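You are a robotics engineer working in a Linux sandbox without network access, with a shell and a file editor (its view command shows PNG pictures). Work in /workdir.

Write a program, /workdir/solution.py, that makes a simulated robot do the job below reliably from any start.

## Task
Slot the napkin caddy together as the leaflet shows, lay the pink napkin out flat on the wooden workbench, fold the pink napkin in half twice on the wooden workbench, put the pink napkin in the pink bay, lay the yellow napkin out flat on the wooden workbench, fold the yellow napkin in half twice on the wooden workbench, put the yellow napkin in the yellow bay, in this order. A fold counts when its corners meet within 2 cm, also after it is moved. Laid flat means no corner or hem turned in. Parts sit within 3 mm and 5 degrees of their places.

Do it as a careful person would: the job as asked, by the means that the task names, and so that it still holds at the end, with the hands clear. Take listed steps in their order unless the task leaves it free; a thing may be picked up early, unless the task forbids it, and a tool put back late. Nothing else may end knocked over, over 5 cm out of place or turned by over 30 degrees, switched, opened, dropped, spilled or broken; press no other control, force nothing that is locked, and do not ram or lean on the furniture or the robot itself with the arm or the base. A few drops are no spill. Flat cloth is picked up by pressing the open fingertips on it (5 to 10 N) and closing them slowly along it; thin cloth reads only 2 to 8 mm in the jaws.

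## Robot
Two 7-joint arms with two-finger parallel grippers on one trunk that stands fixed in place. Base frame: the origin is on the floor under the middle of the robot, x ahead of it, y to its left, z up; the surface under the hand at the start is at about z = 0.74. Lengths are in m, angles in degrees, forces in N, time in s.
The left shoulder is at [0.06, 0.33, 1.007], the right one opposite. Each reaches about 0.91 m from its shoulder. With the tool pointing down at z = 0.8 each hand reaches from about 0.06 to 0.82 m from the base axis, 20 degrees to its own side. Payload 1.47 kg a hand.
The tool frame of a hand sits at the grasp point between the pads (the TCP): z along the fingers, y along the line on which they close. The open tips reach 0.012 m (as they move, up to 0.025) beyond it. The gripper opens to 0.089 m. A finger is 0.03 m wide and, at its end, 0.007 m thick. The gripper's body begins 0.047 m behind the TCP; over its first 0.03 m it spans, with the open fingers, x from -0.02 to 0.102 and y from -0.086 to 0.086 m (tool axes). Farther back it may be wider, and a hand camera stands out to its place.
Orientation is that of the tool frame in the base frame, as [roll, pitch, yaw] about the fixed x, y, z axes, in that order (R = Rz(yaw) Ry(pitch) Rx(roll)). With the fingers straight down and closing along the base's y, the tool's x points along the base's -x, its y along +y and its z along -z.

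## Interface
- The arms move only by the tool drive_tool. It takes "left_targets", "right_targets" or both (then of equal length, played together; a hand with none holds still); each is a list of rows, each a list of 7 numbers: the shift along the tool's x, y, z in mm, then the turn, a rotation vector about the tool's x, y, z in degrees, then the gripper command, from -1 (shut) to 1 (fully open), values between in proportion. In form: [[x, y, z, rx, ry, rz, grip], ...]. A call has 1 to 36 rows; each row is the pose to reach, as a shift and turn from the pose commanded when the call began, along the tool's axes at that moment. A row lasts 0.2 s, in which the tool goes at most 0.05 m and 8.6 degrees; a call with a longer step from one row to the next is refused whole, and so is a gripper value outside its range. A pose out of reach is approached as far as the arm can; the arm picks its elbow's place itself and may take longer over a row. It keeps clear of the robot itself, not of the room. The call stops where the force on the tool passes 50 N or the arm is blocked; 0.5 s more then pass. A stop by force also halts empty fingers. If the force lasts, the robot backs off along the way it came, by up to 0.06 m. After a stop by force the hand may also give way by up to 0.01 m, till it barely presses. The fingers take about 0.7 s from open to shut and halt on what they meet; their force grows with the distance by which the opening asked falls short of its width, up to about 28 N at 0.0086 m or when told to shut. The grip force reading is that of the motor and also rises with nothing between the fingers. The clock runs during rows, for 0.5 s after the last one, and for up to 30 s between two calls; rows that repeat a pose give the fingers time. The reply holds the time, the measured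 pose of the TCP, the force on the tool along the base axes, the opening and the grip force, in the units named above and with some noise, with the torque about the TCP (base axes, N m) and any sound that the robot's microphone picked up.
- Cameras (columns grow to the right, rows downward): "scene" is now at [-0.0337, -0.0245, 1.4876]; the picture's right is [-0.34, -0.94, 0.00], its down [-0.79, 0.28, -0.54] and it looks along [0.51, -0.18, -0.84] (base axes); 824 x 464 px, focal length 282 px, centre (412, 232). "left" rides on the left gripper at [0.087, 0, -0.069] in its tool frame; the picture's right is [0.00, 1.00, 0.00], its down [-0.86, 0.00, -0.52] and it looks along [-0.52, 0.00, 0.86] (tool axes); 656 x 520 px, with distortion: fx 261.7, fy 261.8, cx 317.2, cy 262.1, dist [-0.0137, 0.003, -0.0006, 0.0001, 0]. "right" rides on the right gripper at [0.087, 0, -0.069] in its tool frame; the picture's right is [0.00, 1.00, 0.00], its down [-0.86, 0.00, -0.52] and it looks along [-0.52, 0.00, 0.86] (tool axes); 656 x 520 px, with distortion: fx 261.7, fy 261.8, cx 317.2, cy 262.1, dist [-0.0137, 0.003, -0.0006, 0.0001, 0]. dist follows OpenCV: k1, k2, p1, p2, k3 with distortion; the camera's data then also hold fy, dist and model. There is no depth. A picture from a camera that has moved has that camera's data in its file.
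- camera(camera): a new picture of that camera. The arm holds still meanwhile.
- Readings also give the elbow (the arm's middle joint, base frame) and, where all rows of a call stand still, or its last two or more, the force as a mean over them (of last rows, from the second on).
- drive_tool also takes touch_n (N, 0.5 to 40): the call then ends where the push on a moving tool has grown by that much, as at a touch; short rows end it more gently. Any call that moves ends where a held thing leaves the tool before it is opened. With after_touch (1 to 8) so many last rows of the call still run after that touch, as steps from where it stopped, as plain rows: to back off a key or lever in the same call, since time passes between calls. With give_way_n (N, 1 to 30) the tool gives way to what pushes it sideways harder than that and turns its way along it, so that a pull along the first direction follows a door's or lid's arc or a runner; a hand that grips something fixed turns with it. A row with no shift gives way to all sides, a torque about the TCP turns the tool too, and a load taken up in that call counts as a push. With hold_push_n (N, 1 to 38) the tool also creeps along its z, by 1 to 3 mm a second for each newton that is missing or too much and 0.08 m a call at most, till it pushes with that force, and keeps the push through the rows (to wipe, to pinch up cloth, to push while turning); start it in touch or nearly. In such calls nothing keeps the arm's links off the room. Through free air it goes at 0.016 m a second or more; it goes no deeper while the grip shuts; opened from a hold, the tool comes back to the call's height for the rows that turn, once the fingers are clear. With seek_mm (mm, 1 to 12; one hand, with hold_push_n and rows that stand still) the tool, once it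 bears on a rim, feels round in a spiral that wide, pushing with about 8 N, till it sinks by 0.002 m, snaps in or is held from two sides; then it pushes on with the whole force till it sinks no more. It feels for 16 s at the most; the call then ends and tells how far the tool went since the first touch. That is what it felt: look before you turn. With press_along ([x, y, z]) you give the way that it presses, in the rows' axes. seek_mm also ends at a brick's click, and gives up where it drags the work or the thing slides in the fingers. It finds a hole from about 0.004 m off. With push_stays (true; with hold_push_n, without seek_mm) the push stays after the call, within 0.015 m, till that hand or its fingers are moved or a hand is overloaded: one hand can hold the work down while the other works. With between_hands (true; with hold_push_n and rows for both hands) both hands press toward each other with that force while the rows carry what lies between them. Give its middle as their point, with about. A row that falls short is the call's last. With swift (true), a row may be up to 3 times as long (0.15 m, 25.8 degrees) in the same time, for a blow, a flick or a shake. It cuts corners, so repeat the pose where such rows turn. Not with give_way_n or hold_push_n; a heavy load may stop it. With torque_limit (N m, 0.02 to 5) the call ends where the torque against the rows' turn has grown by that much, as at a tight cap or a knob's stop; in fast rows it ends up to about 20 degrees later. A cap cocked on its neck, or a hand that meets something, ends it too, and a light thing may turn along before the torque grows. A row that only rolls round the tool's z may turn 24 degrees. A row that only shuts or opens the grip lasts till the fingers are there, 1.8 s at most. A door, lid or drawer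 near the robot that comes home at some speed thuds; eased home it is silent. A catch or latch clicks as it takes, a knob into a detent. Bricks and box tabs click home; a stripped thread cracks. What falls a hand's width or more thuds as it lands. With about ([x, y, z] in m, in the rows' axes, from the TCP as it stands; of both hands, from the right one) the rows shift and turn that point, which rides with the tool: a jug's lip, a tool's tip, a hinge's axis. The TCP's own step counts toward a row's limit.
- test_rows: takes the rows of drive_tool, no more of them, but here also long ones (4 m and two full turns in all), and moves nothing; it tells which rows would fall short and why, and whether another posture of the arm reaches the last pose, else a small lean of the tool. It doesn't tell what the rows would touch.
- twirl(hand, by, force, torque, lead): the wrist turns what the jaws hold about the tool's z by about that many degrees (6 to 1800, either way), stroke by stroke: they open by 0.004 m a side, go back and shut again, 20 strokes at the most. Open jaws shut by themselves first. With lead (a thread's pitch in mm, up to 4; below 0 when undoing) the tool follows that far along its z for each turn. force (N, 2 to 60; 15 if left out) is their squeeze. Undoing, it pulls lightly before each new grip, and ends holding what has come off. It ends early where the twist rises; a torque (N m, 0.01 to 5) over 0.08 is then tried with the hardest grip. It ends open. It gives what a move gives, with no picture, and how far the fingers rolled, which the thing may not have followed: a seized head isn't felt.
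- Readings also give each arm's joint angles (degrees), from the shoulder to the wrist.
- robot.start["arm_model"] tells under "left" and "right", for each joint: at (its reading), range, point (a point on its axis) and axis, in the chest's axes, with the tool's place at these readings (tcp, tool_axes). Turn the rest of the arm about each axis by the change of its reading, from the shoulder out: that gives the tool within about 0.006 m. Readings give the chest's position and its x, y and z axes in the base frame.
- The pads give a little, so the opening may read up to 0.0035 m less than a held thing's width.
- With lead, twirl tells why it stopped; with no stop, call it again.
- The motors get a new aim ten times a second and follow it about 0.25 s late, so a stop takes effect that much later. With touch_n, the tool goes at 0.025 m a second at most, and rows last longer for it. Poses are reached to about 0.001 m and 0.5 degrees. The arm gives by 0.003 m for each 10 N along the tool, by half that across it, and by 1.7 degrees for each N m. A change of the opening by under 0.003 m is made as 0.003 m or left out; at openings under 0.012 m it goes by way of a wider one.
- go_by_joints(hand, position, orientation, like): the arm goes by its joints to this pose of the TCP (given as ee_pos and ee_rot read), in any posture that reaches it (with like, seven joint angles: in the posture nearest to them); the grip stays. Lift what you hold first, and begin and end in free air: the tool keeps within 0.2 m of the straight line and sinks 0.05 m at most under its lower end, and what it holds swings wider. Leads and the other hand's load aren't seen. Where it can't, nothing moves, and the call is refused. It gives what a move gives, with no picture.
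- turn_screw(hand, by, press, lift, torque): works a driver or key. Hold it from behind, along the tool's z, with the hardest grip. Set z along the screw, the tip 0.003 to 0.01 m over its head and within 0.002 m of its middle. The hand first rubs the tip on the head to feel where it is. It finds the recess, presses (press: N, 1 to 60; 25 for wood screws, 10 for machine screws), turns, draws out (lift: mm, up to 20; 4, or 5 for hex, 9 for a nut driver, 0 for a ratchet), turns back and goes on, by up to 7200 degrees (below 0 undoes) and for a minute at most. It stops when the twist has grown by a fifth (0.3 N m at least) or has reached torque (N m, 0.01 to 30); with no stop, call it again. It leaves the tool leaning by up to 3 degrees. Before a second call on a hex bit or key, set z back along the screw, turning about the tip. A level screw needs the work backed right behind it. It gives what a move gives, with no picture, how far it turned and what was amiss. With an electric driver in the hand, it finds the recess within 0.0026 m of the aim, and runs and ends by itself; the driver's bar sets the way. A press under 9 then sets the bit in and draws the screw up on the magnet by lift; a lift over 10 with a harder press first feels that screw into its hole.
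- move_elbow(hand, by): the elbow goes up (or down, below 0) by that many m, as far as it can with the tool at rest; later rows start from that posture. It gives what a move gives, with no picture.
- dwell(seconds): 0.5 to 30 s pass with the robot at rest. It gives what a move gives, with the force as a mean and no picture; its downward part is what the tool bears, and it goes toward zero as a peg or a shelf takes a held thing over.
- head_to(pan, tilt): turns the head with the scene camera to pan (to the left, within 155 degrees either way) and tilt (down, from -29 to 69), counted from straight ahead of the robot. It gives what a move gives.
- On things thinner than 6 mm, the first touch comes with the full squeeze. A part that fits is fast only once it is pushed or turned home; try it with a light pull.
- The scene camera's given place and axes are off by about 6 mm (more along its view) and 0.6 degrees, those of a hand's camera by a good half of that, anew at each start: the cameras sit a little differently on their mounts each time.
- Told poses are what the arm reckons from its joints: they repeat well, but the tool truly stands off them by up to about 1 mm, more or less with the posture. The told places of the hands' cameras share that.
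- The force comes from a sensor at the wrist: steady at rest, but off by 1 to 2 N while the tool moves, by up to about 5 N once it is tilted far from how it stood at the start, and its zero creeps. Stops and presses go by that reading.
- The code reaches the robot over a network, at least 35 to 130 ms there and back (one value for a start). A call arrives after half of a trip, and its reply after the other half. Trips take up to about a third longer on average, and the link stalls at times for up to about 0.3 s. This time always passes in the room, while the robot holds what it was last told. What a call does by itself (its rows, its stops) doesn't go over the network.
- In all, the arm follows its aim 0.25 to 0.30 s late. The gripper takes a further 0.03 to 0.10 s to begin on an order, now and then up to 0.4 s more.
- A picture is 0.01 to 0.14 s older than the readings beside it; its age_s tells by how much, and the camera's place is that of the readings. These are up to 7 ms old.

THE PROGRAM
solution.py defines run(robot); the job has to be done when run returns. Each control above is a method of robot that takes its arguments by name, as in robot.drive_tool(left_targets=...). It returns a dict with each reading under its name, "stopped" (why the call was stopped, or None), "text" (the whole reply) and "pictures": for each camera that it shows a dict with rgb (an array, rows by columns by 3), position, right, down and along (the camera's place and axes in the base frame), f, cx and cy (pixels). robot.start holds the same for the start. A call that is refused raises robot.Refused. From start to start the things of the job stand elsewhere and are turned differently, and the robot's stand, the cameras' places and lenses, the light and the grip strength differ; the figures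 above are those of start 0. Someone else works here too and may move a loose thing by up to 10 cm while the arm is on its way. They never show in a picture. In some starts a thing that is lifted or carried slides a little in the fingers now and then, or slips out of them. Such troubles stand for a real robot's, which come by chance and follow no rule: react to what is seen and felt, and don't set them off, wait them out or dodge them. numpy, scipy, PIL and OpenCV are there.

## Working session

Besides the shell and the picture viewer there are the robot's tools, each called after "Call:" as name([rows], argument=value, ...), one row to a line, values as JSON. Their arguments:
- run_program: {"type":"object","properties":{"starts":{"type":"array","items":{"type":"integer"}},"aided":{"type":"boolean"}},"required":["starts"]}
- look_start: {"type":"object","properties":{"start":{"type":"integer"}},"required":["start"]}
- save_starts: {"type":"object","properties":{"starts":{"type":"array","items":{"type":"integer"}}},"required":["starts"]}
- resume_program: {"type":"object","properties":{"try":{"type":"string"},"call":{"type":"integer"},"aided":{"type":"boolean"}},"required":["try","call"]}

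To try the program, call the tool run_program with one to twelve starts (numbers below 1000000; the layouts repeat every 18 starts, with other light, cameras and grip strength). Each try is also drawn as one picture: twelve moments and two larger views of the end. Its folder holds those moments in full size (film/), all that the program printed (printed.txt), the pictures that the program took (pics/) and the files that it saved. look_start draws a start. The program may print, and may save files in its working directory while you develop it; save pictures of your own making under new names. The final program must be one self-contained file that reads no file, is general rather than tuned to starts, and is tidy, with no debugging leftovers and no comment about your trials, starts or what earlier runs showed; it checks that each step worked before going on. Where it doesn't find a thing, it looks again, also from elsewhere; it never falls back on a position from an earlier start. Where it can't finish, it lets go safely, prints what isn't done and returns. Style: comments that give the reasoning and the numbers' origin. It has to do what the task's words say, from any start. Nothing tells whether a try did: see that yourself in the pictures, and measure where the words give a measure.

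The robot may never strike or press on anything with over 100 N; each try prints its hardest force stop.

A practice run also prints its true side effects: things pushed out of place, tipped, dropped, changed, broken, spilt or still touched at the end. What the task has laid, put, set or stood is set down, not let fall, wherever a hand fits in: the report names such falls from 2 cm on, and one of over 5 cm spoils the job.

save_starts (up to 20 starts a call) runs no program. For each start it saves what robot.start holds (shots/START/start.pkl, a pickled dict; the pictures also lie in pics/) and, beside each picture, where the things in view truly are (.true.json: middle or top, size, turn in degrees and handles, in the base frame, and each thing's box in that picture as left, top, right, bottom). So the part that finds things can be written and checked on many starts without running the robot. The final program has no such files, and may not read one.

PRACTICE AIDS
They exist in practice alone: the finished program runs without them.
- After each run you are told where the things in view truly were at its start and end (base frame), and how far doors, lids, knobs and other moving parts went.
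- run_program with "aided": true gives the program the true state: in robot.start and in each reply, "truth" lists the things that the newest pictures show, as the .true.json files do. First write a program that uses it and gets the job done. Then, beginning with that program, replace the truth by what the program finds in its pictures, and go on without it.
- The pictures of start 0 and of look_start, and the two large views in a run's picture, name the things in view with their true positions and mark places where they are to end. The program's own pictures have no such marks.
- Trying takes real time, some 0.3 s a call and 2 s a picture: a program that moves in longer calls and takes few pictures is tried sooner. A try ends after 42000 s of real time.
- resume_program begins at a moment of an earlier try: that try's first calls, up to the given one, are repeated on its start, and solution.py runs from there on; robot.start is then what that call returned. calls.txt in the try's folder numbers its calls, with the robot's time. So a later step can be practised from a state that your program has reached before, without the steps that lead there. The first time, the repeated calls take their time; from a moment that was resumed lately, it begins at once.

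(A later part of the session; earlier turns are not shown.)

```bash
cd /workdir && cat dev/p4_shapes.py dev/p5_assembly.py | tail -c +29800; cat dev/p6_outline.py
```

```text
NAPKIN = 0.2555             # side of a napkin, measured on one lying flat
DOT_PITCH = 0.00884         # its dots form a square lattice that runs along the diagonals


def fit_line(points):
    """Middle, direction (first to last point) and scatter of a run of points."""
    middle = points.mean(0)
    _, spread, axes = np.linalg.svd(points - middle, full_matrices=False)
    along = axes[0] * np.sign(axes[0] @ (points[-1] - points[0]) or 1.0)
    return middle, along, spread[1] / np.sqrt(len(points))


def crossing(point_a, along_a, point_b, along_b):
    return point_a + along_a * np.linalg.lstsq(np.column_stack([along_a, -along_b]), point_b - point_a, rcond=None)[0][0]


def paleness(rgb):
    """Peaks on the white dots of either napkin, whatever the shade."""
    red, green = hues(rgb, 0.6)
    return -np.abs(red - green)


class Outline:
    """A napkin's silhouette on a top view: points 1 mm apart, anticlockwise from above."""

    def __init__(self, top, mask):
        self.top, self.mask = top, mask
        contour = max(cv2.findContours(mask.astype(np.uint8), cv2.RETR_EXTERNAL, cv2.CHAIN_APPROX_NONE)[0], key=len)
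        points = top.place(ndimage.gaussian_filter1d(contour[:, 0, ::-1].astype(float), 1.2, axis=0, mode="wrap"))
        following = np.roll(points, -1, 0)
        area = np.sum(points[:, 0] * following[:, 1] - points[:, 1] * following[:, 0]) / 2
        points = points if area > 0 else points[::-1]
        loop = np.vstack([points, points[:1]])
        run = np.concatenate([[0], np.cumsum(np.linalg.norm(np.diff(loop, axis=0), axis=1))])
        self.points = np.column_stack([np.interp(np.arange(0, run[-1], 0.001), run, c) for c in loop.T])
        self.area = mask.sum() * top.cell ** 2
        self.middle = top.grid[mask].mean(0)
        self.dots = paleness(top.rgb)
        self.whole = not (ndimage.binary_dilation(mask, iterations=3) & ~top.seen).any()

    def run(self, start, stop):
        return self.points[np.arange(start, stop, 1 if stop > start else -1) % len(self.points)]

    def hem(self, index, reach=14):
        """The point of the outline at an index, and the outward normal there."""
        middle, along, _ = fit_line(self.run(index - reach, index + reach + 1))
        return middle, np.array([along[1], -along[0]])

    def leaves(self, start, out):
        """Where a straight way from inside leaves the cloth."""
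        way = start + np.arange(0, 0.25, 0.001)[:, None] * out
        return way[(self.top.sample(self.mask, way) > 0.5).argmin()]

    def touches(self, outline, within=0.015):
        return outline is not None and cKDTree(self.points).query(outline.points)[0].min() < within

    def rectangle(self):
        """The rectangle that the outline follows, with each side on the median of its stretch of
        outline. Returns its corners, anticlockwise, and how far each is from the cloth."""
        corners = cv2.boxPoints(cv2.minAreaRect(self.points.astype(np.float32) * 1000)).astype(float) / 1000
        corners = corners[np.argsort([heading(c - self.middle) for c in corners])]
        sides = []
        for a, b in zip(corners, np.roll(corners, -1, 0)):
            along, length = unit(b - a), np.linalg.norm(b - a)
            offset = self.points - a
            run, depth = offset @ along, offset @ [-along[1], along[0]]
            near = (np.abs(run / length - 0.5) < 0.38) & (depth < 0.03)
            if near.sum() < 20:
                sides.append((a, along))
                continue
            line = cv2.fitLine(self.points[near].astype(np.float32) * 1000, cv2.DIST_L1, 0, 0.01, 0.001).ravel()
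            sides.append((line[2:] / 1000, line[:2]))
        corners = np.array([crossing(*sides[k - 1], *sides[k]) for k in range(4)])
        return corners, cKDTree(self.points).query(corners)[0]

    def lattice(self, place, radius=0.011):
        """Direction (mod 90 degrees) and clearness of the dot lattice round a place."""
        offset = self.top.grid - place
        near = self.mask & (np.abs(offset).max(2) < 2.5 * radius)
        near &= ndimage.binary_erosion(self.mask, iterations=2)
        if near.sum() < 100:
            return 0.0, 0.0
        offset = offset[near]
        weight = np.exp(-(offset ** 2).sum(1) / (2 * radius ** 2))
        dots = self.dots[near] - np.average(self.dots[near], weights=weight)
        angles = np.arange(0, 180, 3.0)
        along = offset @ direction(angles)
        # A raised patch looks coarser and a sloping one finer, so three pitches are tried.
        waves = np.max([np.abs((weight * dots) @ np.exp(2j * np.pi * along / (DOT_PITCH * k))) for k in (0.88, 1.0, 1.12)], 0)
        both = np.sqrt(waves[:30] * waves[30:]) / np.sqrt(weight.sum() * (weight * dots ** 2).sum())
        return angles[both.argmax()], both.max()

    def corners(self):
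        """Every sharp bend of the outline, with how much it looks like a corner of the cloth itself."""
        back, ahead = np.roll(self.points, 25, 0) - self.points, np.roll(self.points, -25, 0) - self.points
        opening = np.degrees(np.arctan2(ahead[:, 0] * back[:, 1] - ahead[:, 1] * back[:, 0], (back * ahead).sum(1))) % 360
        smooth = ndimage.gaussian_filter1d(opening, 3, mode="wrap")
        found = []
        for index in np.flatnonzero((smooth == ndimage.minimum_filter1d(smooth, 41, mode="wrap")) & (smooth < 135)):
            first, second = fit_line(self.run(index - 10, index - 42)), fit_line(self.run(index + 10, index + 42))
            out = -unit(first[1] + second[1])
            near = self.run(index - 12, index + 13)
            index += int((near @ out).argmax()) - 12
            tip = self.points[index % len(self.points)]
            angle = np.degrees(np.arccos(np.clip(first[1] @ second[1], -1, 1)))
            rows, clear = self.lattice(tip - 0.024 * out)
            skew = [abs(wrap(heading(leg[1]) - rows - 45, 90)) for leg in (first, second)]
            found.append(dict(index=index % len(self.points), tip=tip, out=out, angle=angle, skew=skew, clear=clear,
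                              blunt=(crossing(*first[:2], *second[:2]) - tip) @ out, rough=max(first[2], second[2])))
        return found


def napkin_outline(view, colour, centre, half, z, allowed=None, cell=0.001, least=0.005):
    """The largest patch of a napkin's colour, with its white dots filled in; None if there is none."""
    top = TopView(view, centre, half, z, cell)
    mask = colour_masks(top.rgb, top.wood)[colour] & top.seen
    if allowed is not None:
        mask &= allowed(top)
    mask = mask.astype(np.uint8)
    mask = cv2.morphologyEx(mask, cv2.MORPH_CLOSE, cv2.getStructuringElement(cv2.MORPH_ELLIPSE, (7, 7)))
    mask = cv2.morphologyEx(mask, cv2.MORPH_OPEN, np.ones((3, 3), np.uint8))
    labels, count = ndimage.label(mask)
    if count == 0:
        return None
    sizes = np.bincount(labels.ravel())[1:]
    if sizes.max() < least / top.cell ** 2:
        return None
    return Outline(top, ndimage.binary_fill_holes(labels == sizes.argmax() + 1))


class Rectangle:
    """A flat or folded napkin: its middle, its size along its axes, and their yaw nearest to a guess."""

    def __init__(self, outline, yaw):
        corners, self.gaps = outline.rectangle()
        sides = np.roll(corners, -1, 0) - corners
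        turns = np.array([wrap(heading(side) - yaw, 90) for side in sides])
        self.yaw = yaw + np.average(turns, weights=np.linalg.norm(sides, axis=1))
        self.ahead, self.left = direction(self.yaw), direction(self.yaw + 90)
        self.middle = corners.mean(0)
        axes = np.column_stack([self.ahead, self.left])
        self.size = 2 * np.abs((corners - self.middle) @ axes).mean(0)
        self.points = (outline.points - self.middle) @ axes
        beyond = (np.abs(self.points) - self.size / 2).max(1)
        self.bulge, self.dent = beyond.max(), -beyond.min()
        log('RECT', self.middle, round(self.yaw, 1), (self.size * 1000).round(1), (self.gaps * 1000).round(1), round(self.bulge * 1000, 1), round(self.dent * 1000, 1), 'spans', (1000 * np.array([self.end_spans(0), self.end_spans(1)])).round().ravel())

    def span(self, axis, aside):
        """The cloth's extent along an axis, so far beside the middle."""
        band = self.points[np.abs(self.points[:, 1 - axis] - aside) < 0.008, axis]
        return np.median(band[band > 0]) - np.median(band[band < 0]) if (band > 0).any() and (band < 0).any() else 0.0

    def end_spans(self, axis):
        """The extent along an axis close to either side, where the corners show in it."""
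        return np.array([self.span(axis, side * (self.size[1 - axis] / 2 - 0.02)) for side in (1, -1)])

    def fits(self, size, under, over, rough):
        """True if no side is more than under or over a size, and the outline strays by no more than rough."""
        off = self.size - size
        return (off + under).min() > 0 and off.max() < over and max(self.gaps.max(), self.bulge, self.dent) < rough


def bench_edge(top, outward):
    """The edge of the bench's top that faces along a base axis, as a point and its outward normal, or None.
    Red less blue is over twice as high on the wood as on the floor, also where the wood is overexposed."""
    masks = colour_masks(top.rgb, top.wood)
    warmth = ndimage.gaussian_filter(top.rgb[..., 0].astype(float) - top.rgb[..., 2], 1)
    labels, count = ndimage.label(top.seen & (warmth > 0.58 * np.median(warmth[masks["wood"] & top.seen])))
    if count == 0:
        return None
    bench = labels == np.bincount(labels.ravel())[1:].argmax() + 1
    depth = np.where(bench, top.grid @ outward, -np.inf)
    last = bench & (depth == depth.max(np.abs(outward).argmax(), keepdims=True))
    hidden = ndimage.binary_opening(masks["pink"] | masks["yellow"]) | ~top.seen
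    points = top.grid[last & ~ndimage.binary_dilation(hidden, iterations=4, border_value=1)]
    inliers = points
    for tolerance in (0.01, 0.004, 0.002):
        if len(inliers) < 50:
            return None
        line = cv2.fitLine(inliers.astype(np.float32) * 1000, cv2.DIST_L1, 0, 0.01, 0.001).ravel().astype(float)
        point, normal = line[2:] / 1000, np.array([line[1], -line[0]])
        inliers = points[np.abs((points - point) @ normal) < tolerance]
    normal *= np.sign(normal @ outward)
    return (point + top.cell / 2 * normal, normal) if normal @ outward > 0.95 and len(inliers) > len(points) / 2 else None
```

```bash
cd /workdir && cat dev/p7_flatten.py
```

```text
CLOTH_Z = BENCH + 0.002
PRESSED_Z = BENCH + TIP_REACH + 0.001       # the TCP while the fingertips stand on the cloth
PINCH_GAP = 0.03            # narrower jaws slip off the hem instead of buckling it
LIP = 0.0127                # a pinch leaves the hem creased this far in
HOLDS = 0.0007              # empty jaws read under 0.3 mm, one layer of cloth 1.7 mm


class Spoilt(Failed):
    """A step went wrong in a way that laying the napkin out anew can mend."""


def tip_reach(gap):
    """How far the fingertips stand out beyond the TCP, measured by touching the bench."""
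    return np.interp(gap, (0, 0.02, 0.04, 0.06, FULL_GAP), (0.0247, 0.0257, 0.0242, 0.0214, 0.0122))


def tip_pose(xy, z, yaw, pitch=0.0, roll=0.0, gap=0.0):
    """The pose that brings the point between the fingertips, not the TCP, to a place."""
    q = pose(xy, z, yaw, pitch, roll, gap)
    q[:3] -= TIP_REACH * tool_axes(q)[:, 2]
    return q


def lean_toward(way, yaw, degrees):
    """The roll that points the fingers a little along a level way that runs with the closing line."""
    return degrees * np.sign(direction(yaw - 90) @ way)


def off_caddy(worker, places, half=(0.19, 0.1)):
    return (np.abs((places - worker.caddy.xy) @ worker.caddy.axes[:2, :2]) > half).any(-1)


def workable(worker, hand, q):
    """In reach, with the fingers beside the caddy. The gripper's body, which spans 0.102 to the camera's
    side and begins 0.07 above the tips, clears the sides, but not the end boards' arches or the divider."""
    turn = turn_z(q[3])[:2, :2].T
    fingers = q[:2] + box(0, 0, 0.02, 0.03) @ turn
    body = q[:2] + np.mgrid[-0.115:0.04:0.015, -0.06:0.07:0.015].reshape(2, -1).T @ turn
    clear = off_caddy(worker, fingers).all() and all(off_caddy(worker, body, half).all() for half in ((0.18, 0.065), (0.015, 0.1)))
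    return reachable(hand, q, -0.01) and (q[2] > 0.87 or clear)


class Space:
    """A stretch of bare bench: the x of the bench's near edge and of the stretch's far end,
    the y of its middle and of the bench's left edge."""

    def __init__(self, near, end, y, left):
        self.near, self.end, self.y, self.left = near, end, y, left
        self.other_napkin = np.inf          # the x at which it begins
        # A hem that is let go ends up to 0.035 beyond the jaws.
        self.release = min(near + NAPKIN - 0.015, end - 0.04)
        self.middle = np.array([self.release + 0.035 - NAPKIN / 2, y])

    def on_bench(self, place, margin):
        return place[0] > self.near + margin and place[1] < self.left - margin


def abreast(middle, z, width, yaws, turn=0.0):
    """Both hands side by side, the left one on the left; turned as a pair by an angle."""
    return {h: pose(middle + side * width / 2 * direction(90 + turn), z, yaws[h] + turn, 0, 0, 0) for h, side in zip(HANDS, (1, -1))}


CAMERAS_OUTWARD = {"left": 270.0, "right": -270.0}


def survey(worker):
    """Finds the bench's edges and the deepest stretch in front of the trays that both hands can work on."""
    for shift in (0, 0.1, -0.1):
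        find_caddy(worker)
        xy = np.array([0.4, worker.caddy.xy[1] + 0.36])
        top = TopView(worker.look("left", xy + [0, shift], 0.5, 180), xy + [0, shift], np.array([0.3, 0.48]), BENCH, 0.002)
        near, left = bench_edge(top, np.array([-1, 0])), bench_edge(top, np.array([0, 1]))
        log('EDGES', near, left)
        if near is None or left is None:
            continue
        near, left = near[0][0], left[0][1]
        xs, ys = top.grid[..., 0], top.grid[..., 1]
        floors = ndimage.binary_opening(colour_masks(top.rgb, top.wood)["grey"] & top.seen, iterations=3)
        floors &= (xs > near + 0.02) & (ys < left - 0.02)
        blocked = ndimage.binary_dilation(floors, iterations=11) | ~off_caddy(worker, top.grid)    # rims and what they hide
        options = []
        for y in np.arange(xy[1] - 0.04, left - NAPKIN / 2 - 0.02, 0.01):
            space = Space(near, xs[blocked & (np.abs(ys - y) < NAPKIN / 2 + 0.015)].min(initial=near + 0.35), y, left)
            stages = [abreast(np.array([x, y]), z, 0.22, CAMERAS_OUTWARD)
                      for x, z in ((near - 0.03, 0.93), (near + 0.035, PRESSED_Z), (near + NAPKIN, PRESSED_Z))]
            if space.end > near + NAPKIN - 0.005 and all(workable(worker, h, stage[h]) for stage in stages for h in HANDS):
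                options.append((min(space.end, near + 0.3) - 0.05 * abs(y - xy[1]), len(options), space))
        if options:
            log('SPACE', vars(max(options)[2]))
            return max(options)[2]
    raise Failed("no room was found on the bench to spread a napkin")


def napkin_in(worker, view, colour, space, centre, half, cell=0.001, least=0.005):
    def allowed(top):           # the bays have the napkins' colours, and so has the leaflet, which stands 0.56 back
        return off_caddy(worker, top.grid) & (top.grid[..., 0] < space.near + 0.55)
    return napkin_outline(view, colour, centre, half, CLOTH_Z, allowed, cell, least)


def napkin_places(worker, colour, space):
    """Where a napkin may be: where it was left, else as the head sees it, else as the hands see it from high up."""
    if colour in worker.last_seen:
        yield worker.last_seen[colour]
    worker.park(*HANDS)
    lookouts = (("left", (0.4, space.left - 0.2)), ("left", (0.65, space.left - 0.2)), ("right", (0.45, -0.25)))
    for view in itertools.chain([worker.view("scene")], (worker.look(h, xy, 0.5, wound(h, xy, 180)) for h, xy in lookouts)):
        outline = napkin_in(worker, view, colour, space, BENCH_MIDDLE, BENCH_HALF + [0.05, 0.1], 0.003)
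        if outline is not None:
            yield outline.middle


def see_napkin(worker, colour, space, height=0.4):
    """A napkin's whole outline, from straight above."""
    for xy in napkin_places(worker, colour, space):
        for extra in (0, 0.04, 0.1):
            hand = "left" if xy[1] > -0.25 else "right"
            outline = napkin_in(worker, worker.look(hand, xy, height + extra, wound(hand, xy, 180)), colour, space, xy, 0.3)
            if outline is None:
                break
            xy = worker.last_seen[colour] = outline.middle
            if outline.whole:
                state(colour, 'seen area %.3f' % (outline.area / NAPKIN ** 2))
                return outline
    raise Failed("the " + colour + " napkin was not found on the bench")


def slide(worker, hand, start, to, by=0.0):
    """Presses on the cloth and takes it along, also turning: it slips on the bench long before it does under the tips."""
    worker.park(other(hand))
    worker.travel({hand: pose(start, 0.81, *start[3:])})
    worker.go(hand, pose(z=BENCH + 0.005 + tip_reach(start[6])), step=0.02)
    worker.go(hand, pose(), pose(), pose(), pose(to, yaw=start[3] + by), hold_push_n=4, step=0.03, turn=6)
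    worker.go(hand, pose(z=0.86))


def drag(worker, space, outline, way, by):
    """Slides a crumpled napkin by a shift, with the shut fingertips on its farthest part along a way."""
    inner = outline.top.grid[ndimage.binary_erosion(outline.mask, iterations=14)]
    for place in inner[np.argsort(-inner @ way)][::200]:
        goal = np.clip(place + by, [space.near + 0.03, -np.inf], [np.inf, space.left - 0.03])
        for hand in sorted(HANDS, key=lambda h: np.linalg.norm(SHOULDER[h] - place)):
            start = pose(place, PRESSED_Z, wound(hand, place, 180, 180), 0, 0, 0)
            if space.on_bench(place, 0.02) and workable(worker, hand, start) and workable(worker, hand, pose(goal, *start[2:])):
                log('DRAG', hand, place, by)
                slide(worker, hand, start, goal)
                return outline.middle + goal - place
    raise Failed("no hand reaches a napkin")


def clear_space(worker, colour, later, space):
    """Parts two napkins that touch, since a pinch would take both, and slides the one whose turn is
    still to come behind the stretch where the other will be spread."""
    for _ in range(6):
        behind = see_napkin(worker, later, space)
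        front = behind.points[:, 0].min()
        if behind.touches(napkin_in(worker, behind.top.view, colour, space, behind.middle, 0.3, least=0.001)):
            outline = see_napkin(worker, colour, space)
            way = unit(unit(outline.middle - behind.middle) + 3 * (space.middle - outline.middle))
            worker.last_seen[colour] = drag(worker, space, outline, way, 0.07 * way)
        elif front < space.release + 0.04:
            worker.last_seen[later] = drag(worker, space, behind, np.array([-1, 0]), np.array([space.release + 0.075 - front, 0]))
        else:
            return


def see_alone(worker, colour, later, space):
    """A napkin's outline, with the other one out of its way."""
    for cleared in (False, True):
        outline = see_napkin(worker, colour, space)
        behind = later and napkin_in(worker, outline.top.view, later, space, outline.middle, 0.3, least=0.001)
        space.other_napkin = behind.points[:, 0].min() if behind else np.inf
        if cleared or not (outline.touches(behind, 0.006) or space.other_napkin < space.release + 0.03):
            return outline
        clear_space(worker, colour, later, space)


def pinch(worker, spots, span=PINCH_GAP, floor=BENCH):
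    """Each hand takes a loop of cloth at its {hand: (place on the edge, outward normal, yaw)}. The outer
    finger starts beside the cloth and sweeps in while the inner one stays, so that nothing is dragged.
    The hand leans so that the outer tip is the lower one; level, it may skim over the hem. The jaws
    close in small steps, since the push is not kept up while they move."""
    empty = sorted(spots, key=lambda h: h in worker.parked)
    for wide, lean, push in ((span, 2, 10), (span + 0.012, 0, 12)):
        starts = {}
        for h in empty:
            place, out, yaw = spots[h]
            starts[h] = tip_pose(place - (wide / 2 - 0.002) * out, floor + 0.035, yaw, 0, lean_toward(-out, yaw, lean), wide)
        worker.travel(starts)
        worker.move({h: [pose(z=floor + 0.003 + tip_reach(wide))] for h in empty}, step=0.02)
        gaps = [wide, wide, *np.linspace(wide, 0.013, 6)[1:], 0, 0]
        worker.move({h: [pose(starts[h][:2] - (wide - g) / 2 * spots[h][1], gap=g) for g in gaps] for h in empty}, hold_push_n=push)
        worker.move({h: [pose(z=floor + 0.045, roll=0), pose()] for h in empty})
        log('PINCH', lean, [worker.opening(h) for h in spots])
        empty = [h for h in empty if worker.opening(h) < HOLDS]
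        if not empty:
            return True
    return False


def holding(worker, hands):
    return all(worker.opening(h) > HOLDS for h in hands)


def let_go(worker, hands):
    worker.still({h: [0.045] for h in hands})
    worker.move({h: [pose(z=max(worker.aim[h][2], 0.88))] for h in hands})


def corner_score(corner, leg=None):
    """1 for a right angle whose legs run as hems do, at 45 degrees to the dots; less for other bends."""
    sharp = np.clip((135 - corner["angle"]) / 35, 0, 1)
    hems = np.exp(-(np.array(corner["skew"]) / 16) ** 2)
    return sharp * (0.2 + 0.4 * (hems.mean() if leg is None else hems[leg]) + 0.4 * hems.prod() * (corner["angle"] > 65))


def lay_by_corner(worker, colour, space, outline, inset, chance):
    """Hangs the napkin by its likeliest corner, so that it falls open, and draws it out along the bench."""
    options = []
    for corner, hand, flip in itertools.product(outline.corners(), HANDS, (90, -90)):
        yaw = wound(hand, corner["tip"], heading(corner["out"]) + flip)
        turn = wrap(-90 - heading(corner["out"]))
        end = pose(space.middle + [0.01, -0.13], 0.785, yaw + turn, 0, 0, 0)
        begin = pose(end[:2] + [0, 0.4], 1.12, yaw + turn, 0, 0, 0)     # the diagonal is 0.36 long
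        poses = pose(corner["tip"], PRESSED_Z, yaw, 0, 0, 0), begin, end
        if space.on_bench(corner["tip"], 0.008) and all(workable(worker, hand, q) for q in poses):
            score = corner_score(corner) + 4 * np.linalg.norm(corner["tip"] - outline.middle) - abs(turn) / 500
            options.append((score + 2 * chance(), len(options), hand, corner, yaw, begin, end))
    if not options:
        way = space.middle - outline.middle
        worker.last_seen[colour] = drag(worker, space, outline, way, way + np.clip([chance(), chance()], -0.03, 0.03))
        return
    _, _, hand, corner, yaw, begin, end = max(options)
    log('ONE', inset, hand, corner['tip'], corner['angle'], corner['skew'], yaw, end[3] - yaw)
    worker.park(other(hand))
    if pinch(worker, {hand: (corner["tip"] - inset * corner["out"], corner["out"], yaw)}, 0.036):
        def on_way(share, z):
            return pose(begin[:2] + share * (end[:2] - begin[:2]), z)
        worker.go(hand, pose(outline.middle, 0.97), pose(z=1.12), begin, step=0.045)
        worker.go(hand, on_way(0.3, 1.06), on_way(0.55, 0.96), on_way(0.8, 0.85), end, step=0.04)
        worker.last_seen[colour] = space.middle
    let_go(worker, [hand])


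def spot_beside(outline, index, way, inset):
    """The first place along the edge from a corner where the inner finger would stand on the cloth."""
    for along in range(16, 70, 3):
        place, normal = outline.hem(index + way * along, 11)
        place = place - inset * normal
        finger = place - (PINCH_GAP + 0.001) * normal + np.linspace(-0.012, 0.012, 7)[:, None] * [-normal[1], normal[0]]
        if outline.top.sample(outline.mask, finger).mean() > 0.7:
            break
    return place, normal


def hands_apart(poses):
    """True if neither the grippers with their cameras nor a gripper and the other arm come too close."""
    share = np.linspace(0, 1, 12)[:, None]
    body = {h: q[:2] - 0.087 * share * direction(q[3]) for h, q in poses.items()}
    arm = {h: SHOULDER[h] + share * (q[:2] - SHOULDER[h]) for h, q in poses.items()}
    return all(cKDTree(body[h]).query(body[other(h)])[0].min() > 0.1 and cKDTree(arm[h]).query(poses[other(h)][:2])[0] > 0.125
               for h in HANDS)


def lane(space, width):
    """The y along which two hands lay a napkin. The left one has no room to spare toward its shoulder."""
    return space.y - max(width - 0.22, 0) / 2


class Pair:
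    """A way for both hands to take two places of the outline and to bring them abreast."""

    def __init__(self, ends, flips):
        self.turn, self.width = wrap(heading(ends[0][0] - ends[1][0]) - 90), np.linalg.norm(ends[0][0] - ends[1][0])
        self.spots = {h: (*end, wound(h, end[0], heading(end[1]) + flip)) for h, end, flip in zip(HANDS, ends, flips)}
        self.yaws = {h: spot[2] - self.turn - wrap(spot[2] - self.turn - 90, 180) for h, spot in self.spots.items()}
        self.turns_over = (ends[0][1] + ends[1][1]) @ direction(self.turn) < 0
        cameras_inward = (wrap(self.yaws["left"]) > 0) + (wrap(self.yaws["right"]) < 0)
        self.cost = abs(self.turn) / 300 + 0.1 * cameras_inward

    def possible(self, worker, space):
        y = lane(space, self.width)
        stages = [{h: pose(place, PRESSED_Z, yaw, 0, 0, 0) for h, (place, _, yaw) in self.spots.items()},
                  abreast(np.array([space.near - 0.03, y]), 0.93, self.width, self.yaws),
                  abreast(np.array([space.release, y]), 0.79, self.width, self.yaws)]
        return abs(self.turn) < 125 and all(hands_apart(s) and all(workable(worker, h, s[h]) for h in HANDS) for s in stages)


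def likely_hems(outline):
    """Stretches of the outline as (first index, last index, score): 2.6 for a whole hem between two corners."""
    corners = outline.corners()
    for a, b in itertools.permutations(corners, 2):
        length = np.linalg.norm(a["tip"] - b["tip"])
        yield a["index"], b["index"], corner_score(a, 1) + corner_score(b, 0) + 0.6 * np.exp(-((length - 0.245) / 0.02) ** 2)
    for corner in corners:          # the hem's other corner may be hidden
        yield corner["index"], corner["index"] + 225, corner_score(corner, 1)
        yield corner["index"] - 225, corner["index"], corner_score(corner, 0)


def best_pair(worker, outline, space, inset, may_finish, chance):
    """The stretch of outline that is most like a hem: its score and the Pair that takes it. Pinches leave
    ridges. Only the last lay should turn the napkin over, which makes all of them hollows; these later
    point into the folds instead of holding the corners apart. A doubled napkin is turned over
    each time, so that its open side gets its turn."""
    options = []
    for first, last, score in likely_hems(outline):
        length = np.linalg.norm(outline.run(first, first + 1) - outline.run(last, last + 1))
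        way_round = 0.001 * ((last - first) % len(outline.points))
        ends = spot_beside(outline, first, 1, inset), spot_beside(outline, last, -1, inset)
        if not 0.15 < length < 0.32 or way_round > 1.3 * length or not all(space.on_bench(p + 0.006 * n, 0.003) for p, n in ends):
            continue
        score -= way_round / length - 1
        luck = chance()
        for order, flips in itertools.product((ends, ends[::-1]), itertools.product((90, -90), repeat=2)):
            pair = Pair(order, flips)
            if pair.possible(worker, space):
                liking = pair.turns_over * (0.6 if inset or (may_finish and score > 2.1) else -0.5)
                options.append((score + liking - pair.cost + luck, len(options), score, pair))
    return max(options)[2:] if options else (0, None)


def lay_by_pair(worker, colour, space, outline, pair):
    """Hangs the napkin between both hands in front of the bench and draws it in over the edge, which
    sweeps the lower hem out. Lowered onto the bench instead, that hem would roll under.
    Returns whether both hands kept their hold."""
    def follow(stages, **options):
        worker.move({h: [stage[h] for stage in stages] for h in HANDS}, **options)

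    log('TWO', 'FLIP' if pair.turns_over else 'STRAIGHT', pair.spots, pair.yaws, pair.turn)
    if pinch(worker, pair.spots):
        left, right = (worker.aim[h][:2] for h in HANDS)
        width, yaws, turn = np.linalg.norm(left - right) - 0.004, pair.yaws, pair.turn
        over = np.array([space.near + 0.1, lane(space, width)])
        follow([abreast(((left + right) / 2 + outline.middle) / 2, 0.88, width, yaws, turn)]
               + [abreast(outline.middle + t * (over - outline.middle), 1.05, width, yaws, turn * (1 - t))
                  for t in np.linspace(0, 1, int(abs(turn) / 15) + 2)], step=0.045)
        # Taut at 2 N, then 5 mm of slack.
        follow([abreast(over, 1.05, max(width, 0.26), yaws)], step=0.004, touch_n=2)
        width = worker.at("left")[1] - worker.at("right")[1] - 0.005
        log('WIDTH', width, [worker.opening(h) for h in HANDS])
        front = space.near - 0.03 if holding(worker, HANDS) else space.near + 0.03
        path = ((front, 1.05), (front, 1.05), (front, 0.93), (space.near + 0.03, 0.86), (space.near + 0.12, 0.80), (space.release, 0.79))
        follow([abreast(np.array([x, lane(space, width)]), z, width, yaws) for x, z in path], step=0.03)
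        worker.last_seen[colour] = space.middle
    held = holding(worker, HANDS)
    let_go(worker, HANDS)
    return held


def iron(worker, place, out):
    """Strokes the hem at a place outward: one fingertip holds the cloth 44 mm inside it, and the other,
    which bears less, pushes over what stands up."""
    inner = place - 0.044 * out
    for hand in HANDS if place[1] < 0.1 else ["left"]:          # farther left, the arms get in each other's way
        yaws = sorted((wound(hand, inner, heading(out) + side) for side in (90, -90)), key=lambda y: abs(y - worker.aim[hand][3]))
        for yaw in yaws:
            start = tip_pose(inner, 0.775, yaw, 0, lean_toward(out, yaw, 1.5))
            stroke = [pose(start[:2] + gap / 2 * out, BENCH + 0.003 + tip_reach(gap), *start[3:6], gap)
                      for gap in (0, 0, 0, *np.linspace(0.013, 0.06, 6))]
            if workable(worker, hand, stroke[0]) and workable(worker, hand, stroke[-1]):
                worker.park(other(hand))
                worker.travel({hand: start})
                worker.go(hand, stroke[0], step=0.02)
                worker.go(hand, *stroke[1:], hold_push_n=4)
                worker.go(hand, pose(z=TRAVEL_Z))
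                log('IRON', hand, place, out)
                return


def strokes(square, sides, again):
    """Where to iron, as (place on the cloth, way outward). At first the ends of the hems that the jaws have
    creased; if that was not enough, wherever the napkin is still short."""
    axes = square.ahead, square.left
    if again:
        lines = [(axis, aside) for axis in (0, 1) for aside in (-0.11, -0.055, 0, 0.055, 0.11) if square.span(axis, aside) < NAPKIN - 0.006]
    else:
        lines = itertools.product((0, 1) if sides else (0,), (-0.11, 0.11))
    return [(square.middle + aside * axes[1 - axis], way * axes[axis]) for axis, aside in lines for way in (-1, 1)]


def smooth_out(worker, colour, space, outline, sides):
    """Irons a napkin that lies open. Returns its Rectangle if it then is a full square, else None."""
    square = Rectangle(outline, 0)
    for again in (False, True):
        if not square.fits(NAPKIN, 0.03, 0.01, 0.03):
            break
        # The fingers need 0.033 beyond the far hem's crease, and both hands work best square to the robot.
        crowded = square.middle[0] + square.size[0] / 2 - again * LIP + 0.033 - min(space.end, space.other_napkin)
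        if crowded > 0.004 or abs(square.yaw) > 8:
            start = pose(square.middle, 0, wound("left", square.middle, square.yaw, 180), 0, 0, FULL_GAP)
            slide(worker, "left", start, square.middle - [max(crowded, 0), 0], -square.yaw)
            outline = see_napkin(worker, colour, space)
            square = Rectangle(outline, 0)
        for start, out in strokes(square, sides, again):
            iron(worker, outline.leaves(start, out), out)
        outline = see_napkin(worker, colour, space)
        square = Rectangle(outline, 0)
        # A hem or corner that is turned in takes a whole lip's width, 12 mm, off the outline.
        if square.fits(NAPKIN, 0.008, 0.006, 0.008):
            return square
    return None


def lay_flat(worker, colour, later, space, doubled, dice):
    """Lays the napkin out again and again, each time by the best corners that show, till it is a full
    square. Returns its Rectangle; the far hem is then left with a low lip that points outward."""
    laid, by_corner, stuck, area = None, False, int(doubled), 0
    for attempt in range(20):
        outline = see_alone(worker, colour, later, space)
        turned_over = laid is not None and laid.turns_over
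        if turned_over and not stuck and Rectangle(outline, 0).fits(NAPKIN, 0.03, 0.01, 0.03):
            square = smooth_out(worker, colour, space, outline, abs(laid.turn) > 45)
            if square:
                return square
            outline = see_alone(worker, colour, later, space)
        # A napkin that stays small is doubled along the edge taken. A pinch inside the edge gets the top layer alone.
        before, area = area, outline.area / NAPKIN ** 2
        stuck = 0 if area > 0.7 or by_corner or (laid and area > before + 0.05) else stuck + bool(laid)
        inset = 0.015 * bool(stuck)

        def chance():               # grows, so that a grip that keeps failing is not chosen for ever
            return dice.normal(0, 0.04 + 0.015 * attempt)
        score, pair = best_pair(worker, outline, space, inset, not turned_over, chance)
        log('PAIR', score, stuck)
        by_corner = pair is None or stuck > 2 or score < (0.3 if by_corner else 2.0 if area < 0.42 else 0.9)
        if by_corner:
            lay_by_corner(worker, colour, space, outline, inset, chance)
        laid = pair if not by_corner and lay_by_pair(worker, colour, space, outline, pair) else None
    raise Failed("the " + colour + " napkin could not be laid flat")
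```

```bash
cd /workdir && cat dev/p8_fold.py dev/p9_run.py dev/dbg.py dev/exp12.py
```

```text
HALF = NAPKIN / 2
# The way of a hem that is folded over: angle about the fold, share of the full radius, share of the hand's
# turn. It keeps inside the circle, since a taut flap would drag the lower half along.
ARC = ((10, 1, 0.05), (30, 0.97, 0.15), (55, 0.93, 0.3), (90, 0.85, 0.55), (120, 0.85, 0.8), (145, 0.9, 1), (160, 0.93, 1))
FACE_TILT = 70              # fingers this far from upright take an overhang by its faces
# In the jaws two layers read about 2.3 mm and four 3.1 mm; more than that means a corner is turned in.
TWO_LAYERS, FOUR_LAYERS = (HOLDS, 0.0032), (0.0026, 0.0039)
EDGE_GAP = 0.004            # between the lower fingertip and the bench's edge


def fold_path(axis, radius, out, yaw, rolls, short, drop):
    """Takes fingertips from one side of a fold's axis to the other, to end short of and above the mirror place."""
    path = [tip_pose(axis + radius * k * np.cos(np.radians(angle)) * out, CLOTH_Z + radius * k * np.sin(np.radians(angle)),
                     yaw, 0, rolls[0] + share * (rolls[1] - rolls[0])) for angle, k, share in ARC]
    return path + [tip_pose(axis - (radius - short) * out, CLOTH_Z + drop, yaw, 0, rolls[1])]


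def first_fold(worker, colour, space, square):
    """Folds the far half toward the robot. The jaws close on the hem's lip from both sides without touching
    the bench, and carrying it over bends the lip back straight. Where the hem lies too flat for that,
    it is pinched up, and the crease is ironed afterwards. Returns the strip's Rectangle."""
    ahead, crease = square.ahead, HALF - LIP
    axes = abreast(square.middle + 0.001 * ahead, 0.80, NAPKIN - 0.04, CAMERAS_OUTWARD, square.yaw)
    worker.travel({h: pose(q[:2] + (crease + 0.003) * ahead, *q[2:6], PINCH_GAP) for h, q in axes.items()})
    worker.move({h: [pose(z=BENCH + 0.0025 + tip_reach(PINCH_GAP))] * 2 for h in HANDS}, step=0.02)
    worker.move({h: [pose(q[:2] + crease * ahead, gap=0)] for h, q in axes.items()})
    log('LIP', [worker.opening(h) for h in HANDS])
    lipless = {h: (q[:2] + (square.size[0] / 2 - 0.001) * ahead, ahead, q[3]) for h, q in axes.items() if not holding(worker, [h])}
    if not lipless or pinch(worker, lipless):
        worker.move({h: fold_path(q[:2], (worker.aim[h][:2] - q[:2]) @ ahead, ahead, q[3], (0, 0), 0.002, 0.01)
                     for h, q in axes.items()}, step=0.02)
        worker.last_seen[colour] = square.middle - HALF / 2 * ahead
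    folded = holding(worker, HANDS)
    let_go(worker, HANDS)
    for h in lipless if folded else ():
        iron(worker, axes[h][:2] - (HALF - 0.012) * ahead, -ahead)
    strip = Rectangle(see_napkin(worker, colour, space, 0.3), square.yaw)
    # Corners that miss each other by 12 mm make the strip 6 mm too wide at that end.
    if not strip.fits([HALF, NAPKIN], 0.012, 0.01, 0.012) or np.abs(strip.end_spans(0) - 0.1265).max() > 0.0065:
        raise Spoilt("the first fold of the " + colour + " napkin is uneven")
    return strip


def overhang(worker, colour, space, folded, turn, over):
    """Turns a folded napkin and slides it till it stands out over the bench's left edge. Returns the place
    just off that edge which is on the napkin's middle line, the edge's outward normal, and the Rectangle."""
    size = folded.size[::-1] if turn else folded.size
    point, out = np.array([0, space.left]), np.array([0, 1.0])
    x = max(space.near + 0.11, 0.33)            # the arm folds no closer
    for attempt in range(5):
        by = heading(out) - 90 + turn - folded.yaw
        goal = crossing(point + (over - size[1] / 2) * out, direction(heading(out) - 90), np.array([x, 0]), np.array([0, 1]))
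        if attempt and abs(by) < 2 and abs((goal - folded.middle) @ out) < 0.003:
            return folded.middle + (EDGE_GAP - (folded.middle - point) @ out) * out, out, folded
        # The tips stand along a strip; on a square they end up along the edge, well inside it.
        yaw = wound("left", goal, folded.yaw + by / 2 + 90 * (size[1] < 0.2 and not turn), 180) - by / 2
        slide(worker, "left", pose(folded.middle, 0, yaw, 0, 0, FULL_GAP), goal, by)
        worker.last_seen[colour], turn = goal, 0
        outline = see_napkin(worker, colour, space, 0.3)
        folded = Rectangle(outline, heading(out) - 90)
        if not folded.fits(size, [0.01, 0.025], 0.01, 0.018):
            break
        # What stands out droops and looks short, so the other end tells where the napkin lies.
        folded.middle, folded.size[1] = folded.middle + (size[1] - folded.size[1]) / 2 * folded.left, size[1]
        point, out = bench_edge(outline.top, np.array([0, 1])) or (point, out)
        space.left = point[1]
        log('EDGE', point, out, 'over', (folded.middle - point) @ out + size[1] / 2)
    raise Spoilt("the folded " + colour + " napkin could not be slid to the bench's edge")


def face_grip(worker, place, out, layers):
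    """The left hand takes all layers of an overhang: the lower finger comes in 30 mm low, rises till it
    bears the cloth, and stays there while the upper one shuts. Returns the yaw, or None if the jaws read amiss."""
    yaw = wound("left", place, heading(out) + 90)
    across = np.array([*(-np.cos(np.radians(FACE_TILT)) * out), np.sin(np.radians(FACE_TILT))])

    def lower_tip(back, below, gap):
        middle = np.array([*(place + back * out), BENCH + 0.001 - below]) + gap / 2 * across
        return tip_pose(middle, middle[2], yaw, 0, -FACE_TILT, gap)

    outside = lower_tip(0.05, 0.03, 0.06)
    worker.park("right")
    worker.travel({"left": pose(outside, 0.9, *outside[3:])})
    worker.go("left", outside, lower_tip(0.02, 0.03, 0.06), step=0.03)
    if not worker.go("left", lower_tip(0, 0.03, 0.06), lower_tip(0, 0, 0.06), step=0.005, touch_n=8):
        worker.go("left", *(lower_tip(0, 0, gap) for gap in (0.045, 0.03, 0.014, 0, 0)))
        log('FACE', worker.opening('left'))
        if layers[0] < worker.opening("left") < layers[1]:
            return yaw
        worker.go("left", *(lower_tip(0, 0, gap) for gap in (0.014, 0.03)))
    worker.shift("left", [*(0.05 * out), 0], step=0.02)
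    worker.go("left", pose(z=0.9))
    return None


def take_overhang(worker, colour, space, folded, turn, over, aside, layers):
    """Slides a folded napkin over the edge and grips it there, so far beside its middle toward the robot.
    Returns the gripped place, the edge's outward normal, the hand's yaw and the napkin's Rectangle."""
    for attempt in range(3):
        place, out, folded = overhang(worker, colour, space, folded, turn * (attempt == 0), over + 0.003 * attempt)
        place = place - aside * folded.ahead
        yaw = face_grip(worker, place, out, layers)
        if yaw is not None:
            return place, out, yaw, folded
    raise Spoilt("the " + colour + " napkin could not be gripped at the bench's edge")


def second_fold(worker, colour, space, strip):
    """Folds the strip's left half onto its right half. A pinch from above would miss the lower layer,
    so the end is taken by its faces at the bench's edge. Returns the square's Rectangle."""
    place, out, yaw, strip = take_overhang(worker, colour, space, strip, 0, 0.022, 0, TWO_LAYERS)
    end_roll = 40
    *arc, end = fold_path(strip.middle, (place - strip.middle) @ out, out, yaw, (-FACE_TILT, end_roll), 0.003, 0.014)
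    worker.go("left", *arc, step=0.02, turn=6)
    worker.go("left", end, step=0.01)
    # The lower finger keeps its height while the jaws open, then slips out from under the hem.
    rise = np.sin(np.radians(end_roll)) / 2
    worker.go("left", *(pose(end[:2] - back * out, end[2] + gap * rise + up, gap=gap)
                        for gap, back, up in ((0.014, 0, 0), (0.03, 0, 0), (0.03, 0.02, 0.005), (0.03, 0.04, 0.085))), step=0.01)
    worker.last_seen[colour] = strip.middle - HALF / 2 * out
    square = Rectangle(see_napkin(worker, colour, space, 0.3), strip.yaw)
    if not square.fits(HALF, 0.012, 0.011, 0.012) or max(*square.end_spans(0), *square.end_spans(1)) > HALF + 0.008:
        raise Spoilt("the second fold of the " + colour + " napkin is uneven")
    return square


def hand_over(worker, depth):
    """Passes the napkin from the left hand to the right one, which alone reaches the bays. It hangs as a
    diamond with its corners on top; each hand comes in square to one of the two upper sides."""
    corner = np.array([0.42, max(0.05, worker.caddy.xy[1] + 0.25), 1.0])
    down_left, down_right = unit([0, 1, -1]), unit([0, -1, -1])

    def hold(hand, left, right, gap):
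        tips = corner + left * down_left + right * down_right
        return tip_pose(tips, tips[2], CAMERAS_OUTWARD[hand], -45, 0, gap)

    worker.go("left", hold("left", 0.02, depth, 0), step=0.03)
    for reach in (0.018, 0.028):
        if not holding(worker, ["left"]):
            return False
        worker.travel({"right": hold("right", -0.05, 0.058, 0.07)})
        worker.go("right", hold("right", reach, 0.058, 0.07), step=0.02)
        peek(worker, 'right')
        worker.still({"right": [0, 0]})
        log('OVER', [worker.opening(h) for h in HANDS])
        if worker.opening("right") > FOUR_LAYERS[0]:
            worker.still({"left": [0.04]})
            worker.shift("left", -0.06 * down_right)
            worker.go("right", tip_pose(corner[:2] + [0, -0.11], 0.98, CAMERAS_OUTWARD["right"]), step=0.025)
            worker.park("left")
            return holding(worker, ["right"])
        worker.still({"right": [0.07]})
    return False


def bay_of(caddy, colour):
    """A bay's middle, and the way from the divider to it."""
    away = caddy.axes[:2, 0] * (1 if colour == "yellow" else -1)
    return caddy.xy + BAY_X * away, away


def bay_path(caddy, colour):
    """The way of drawing a hanging napkin in over one side of its bay that strains the wrist least, or None.
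    The camera stays off the divider, and the fingers point back at the napkin, as they did when they took it."""
    middle, away = bay_of(caddy, colour)
    middle = middle - 0.006 * away          # the napkin is held that far beside its middle
    options = []
    for side, winding in itertools.product((90, -90), (0, -360)):
        yaw = heading(-away) + winding
        ahead = direction(yaw + side)
        path = [tip_pose(middle + along * ahead, z, yaw, 0, lean_toward(-ahead, yaw, tilt)) for along, z, tilt in (
            (-0.16, 0.98, 0), (-0.16, 0.9, 0), (-0.12, 0.86, 0), (-0.07, 0.82, 8), (-0.01, 0.79, 16), (0.038, 0.768, 16))]
        if all(reach_left("right", q) > 0.005 and room_left("right", q) > 0.005 for q in path):
            strain = max(150, *(abs(q[3] - wrist_middle("right", q)) for q in path))
            options.append((strain + (ahead[1] > 0), len(options), path))
    return min(options)[2] if options else None


def lay_in_bay(worker, colour):
    """Looks at the caddy on the way, then lays down what the right hand holds. Returns whether it could."""
    path = bay_path(worker.caddy, colour)
    if path:
        worker.go("right", tip_pose((worker.caddy.xy + path[0][:2]) / 2, 0.99, path[0][3]), pose(), pose(), step=0.025)
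        worker.caddy = base_in(worker.view("right"), worker.caddy) or worker.caddy
        path = bay_path(worker.caddy, colour)
        log('BAY', worker.caddy.origin, worker.caddy.yaw, path and path[-1])
    if not path or not holding(worker, ["right"]):
        return False
    worker.go("right", *path, step=0.025)
    peek(worker, 'right')
    worker.go("right", pose(gap=0.014), pose(gap=0.028), pose(z=0.88), step=0.02)
    return True


def dotted(top):
    """Where a top view shows the napkins' dots: small spots that are at least 8 % paler than the cloth round them."""
    pale = ndimage.gaussian_filter(paleness(top.rgb), 1)
    labels, _ = ndimage.label(ndimage.white_tophat(pale, size=7) > 0.08)
    sizes = np.bincount(labels.ravel())
    near = ndimage.distance_transform_edt(~((sizes > 4) & (sizes < 60))[labels]) < 8
    return ndimage.distance_transform_edt(near) > 6


def napkin_in_bay(worker, colour, height):
    """The outline of what lies in a bay, or None. Only the dots tell it from the floor."""
    middle, _ = bay_of(worker.caddy, colour)
    view = worker.look("right", middle, height, wound("right", middle, worker.caddy.yaw + 90, 180))
    state(colour, 'INBAY')
    return napkin_outline(view, colour, middle, 0.13, BASE_Z + 0.007, dotted, least=0.002)


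def put_in_bay(worker, colour, space, square):
    """Takes the folded napkin by all four layers close to its corners, so that they stay together, and lays
    it in its bay. If it does not lie there as a square, it is taken out again."""
    over = 0.019
    place, out, yaw, square = take_overhang(worker, colour, space, square, -90, over, HALF / 2 - 0.02, FOUR_LAYERS)
    # The hand comes upright only as the napkin does, since a bend at the jaws would stagger the layers.
    worker.go("left", *(tip_pose(place - back * out, z, yaw, 0, roll) for back, z, roll in (
        (0.005, 0.765, -65), (0.02, 0.8, -45), (0.05, 0.84, -22), (0.08, 0.88, 0))), step=0.022)
    if hand_over(worker, over - EDGE_GAP) and lay_in_bay(worker, colour):
        middle, away = bay_of(worker.caddy, colour)
        for height in (0.3, 0.24):
            outline = napkin_in_bay(worker, colour, height)
            if outline and np.linalg.norm(outline.middle - middle) < 0.025 and Rectangle(outline, worker.caddy.yaw).fits(HALF, 0.016, 0.02, 0.025):
                return
        if outline:
            yaw = wound("right", middle, heading(-away))
            across = direction(yaw + 90)
            pinch(worker, {"right": (middle + (np.clip((outline.middle - middle) @ across, -0.02, 0.02) + 0.02) * across, across, yaw)}, 0.04, BASE_Z + 0.006)
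    set_down(worker, colour, space)
    raise Spoilt("the " + colour + " napkin did not get into its bay folded")


def set_down(worker, colour, space):
    """Whatever cloth a hand still holds is laid on the bare bench; it may hang 0.27 below the fingertips."""
    for hand in HANDS:
        if worker.gap[hand] == 0 and holding(worker, [hand]):
            worker.park(other(hand))
            worker.go(hand, pose(z=1.12), pose(space.middle - [0.04, 0], 1.12, CAMERAS_OUTWARD[hand], 0, 0), pose(space.middle + [0.04, 0], 0.785), step=0.03)
            worker.last_seen[colour] = space.middle
            let_go(worker, [hand])


def stow_napkin(worker, colour, later):
    """One napkin's three steps. After a step that went wrong it is laid out anew."""
    dice = np.random.default_rng(0)
    space = survey(worker)
    if later:
        clear_space(worker, colour, later, space)
    for attempt in range(6):
        try:
            square = lay_flat(worker, colour, later, space, attempt > 0, dice)
            state(colour, 'FLAT')
            strip = first_fold(worker, colour, space, square)
            state(colour, 'FOLD1')
            square = second_fold(worker, colour, space, strip)
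            state(colour, 'FOLD2')
            put_in_bay(worker, colour, space, square)
            return
        except Spoilt as trouble:
            log('SPOILT', trouble)
            reason = trouble
    raise Failed(reason)


def run(robot):
    robot = Spy(robot)
    worker = Worker(robot)
    try:
        calibrate_cameras(worker)
        if ASSEMBLE:
            assemble(worker)
        for colour, later in ORDER:
            DBG['colour'] = colour
            stow_napkin(worker, colour, later)
    except Failed as trouble:
        log('FAILED', trouble)
        print("Not done:", trouble)
    DBG['limit'] = 1e9
    worker.park(*HANDS)

# ---- development only ----
import pickle, time, json
np.set_printoptions(precision=4, suppress=True, linewidth=200)
_LOG = open('log.txt', 'a')
_T0 = time.time()
DBG = {'n': 0, 'truth': None, 'sim': 0, 'calls': 0, 'all': {}}
def log(*a):
    print('[%5.0f %6.1f c%d]' % (time.time() - _T0, DBG['sim'], DBG['calls']), *a, file=_LOG); _LOG.flush()
def TR(name):
    return (TRS(name) or [None])[0]
def TRS(name):
    return DBG['all'].get(name, [])
def _note(tr):
    DBG['truth'] = tr
    for n in {t['name'] for t in tr or []}: DBG['all'][n] = [t for t in tr if t['name'] == n]
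class Spy:
    def __init__(s, r):
        s._r = r; s.start = r.start; s.Refused = r.Refused; _note(r.start.get('truth')); s.last = r.start
    def __getattr__(s, name):
        f = getattr(s._r, name)
        def g(**kw):
            if name == 'camera' and DBG['sim'] > DBG.get('limit', 1e9): raise Failed('dev time limit')
            out = f(**kw); DBG['calls'] += 1
            if 'truth' in out: _note(out['truth'])
            if 'time_s' in out: DBG['sim'] = out['time_s']; s.last = out
            if name == 'camera':
                DBG['n'] += 1
                p = dict(out['pictures'][kw['camera']]); rgb = p.pop('rgb')
                nm = 'v%03d' % DBG['n']
                cv2.imwrite(nm + '.png', rgb[:, :, ::-1])
                pickle.dump({'cam': p, 'name': kw['camera'], 'truth': out.get('truth'), 'state': {k: v for k, v in s.last.items() if k not in ('pictures', 'truth', 'text')}}, open(nm + '.pkl', 'wb'))
                log('   pic', nm, kw['camera'])
            elif name in ('drive_tool', 'go_by_joints'):
                hs = [h for h in HANDS if h + '_targets' in kw or kw.get('hand') == h]
                log('  ', {k: v for k, v in kw.items() if 'targets' not in k} or '', *['%s%s%s F%s o%.4f j7=%.0f' % (h[0], out[h + '_ee_pos'], out[h + '_ee_rot'], out.get(h + '_mean force', out[h + '_contact_force']), out[h + '_opening'], out[h + '_joint angles'][6]) for h in hs], out['stopped'] or '', *[l for l in out['text'].split('\n') if ':' not in l or 'sound' in l or 'short' in l])
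            return out
        return g
def state(colour, tag=''):
    T = TR(colour + ' napkin'); fresh = any(t['name'] == colour + ' napkin' for t in DBG['truth'] or [])
    if T:
        c = np.array(T['own_corners']); d = [int(1000 * np.linalg.norm(c[i] - c[j])) for i, j in ((0, 1), (1, 2), (2, 3), (3, 0), (0, 2), (1, 3))]
        log('STATE', tag, 'open', T['lies_open'], 'top', T['top_z'], 'd', d, c.tolist(), '' if fresh else 'STALE')
def peek(worker, cam):
    worker.view(cam); state(DBG['colour'], 'peek')
ASSEMBLE=True; ORDER=[('pink','yellow'),('yellow',None)]; DBG['limit']=2200
```

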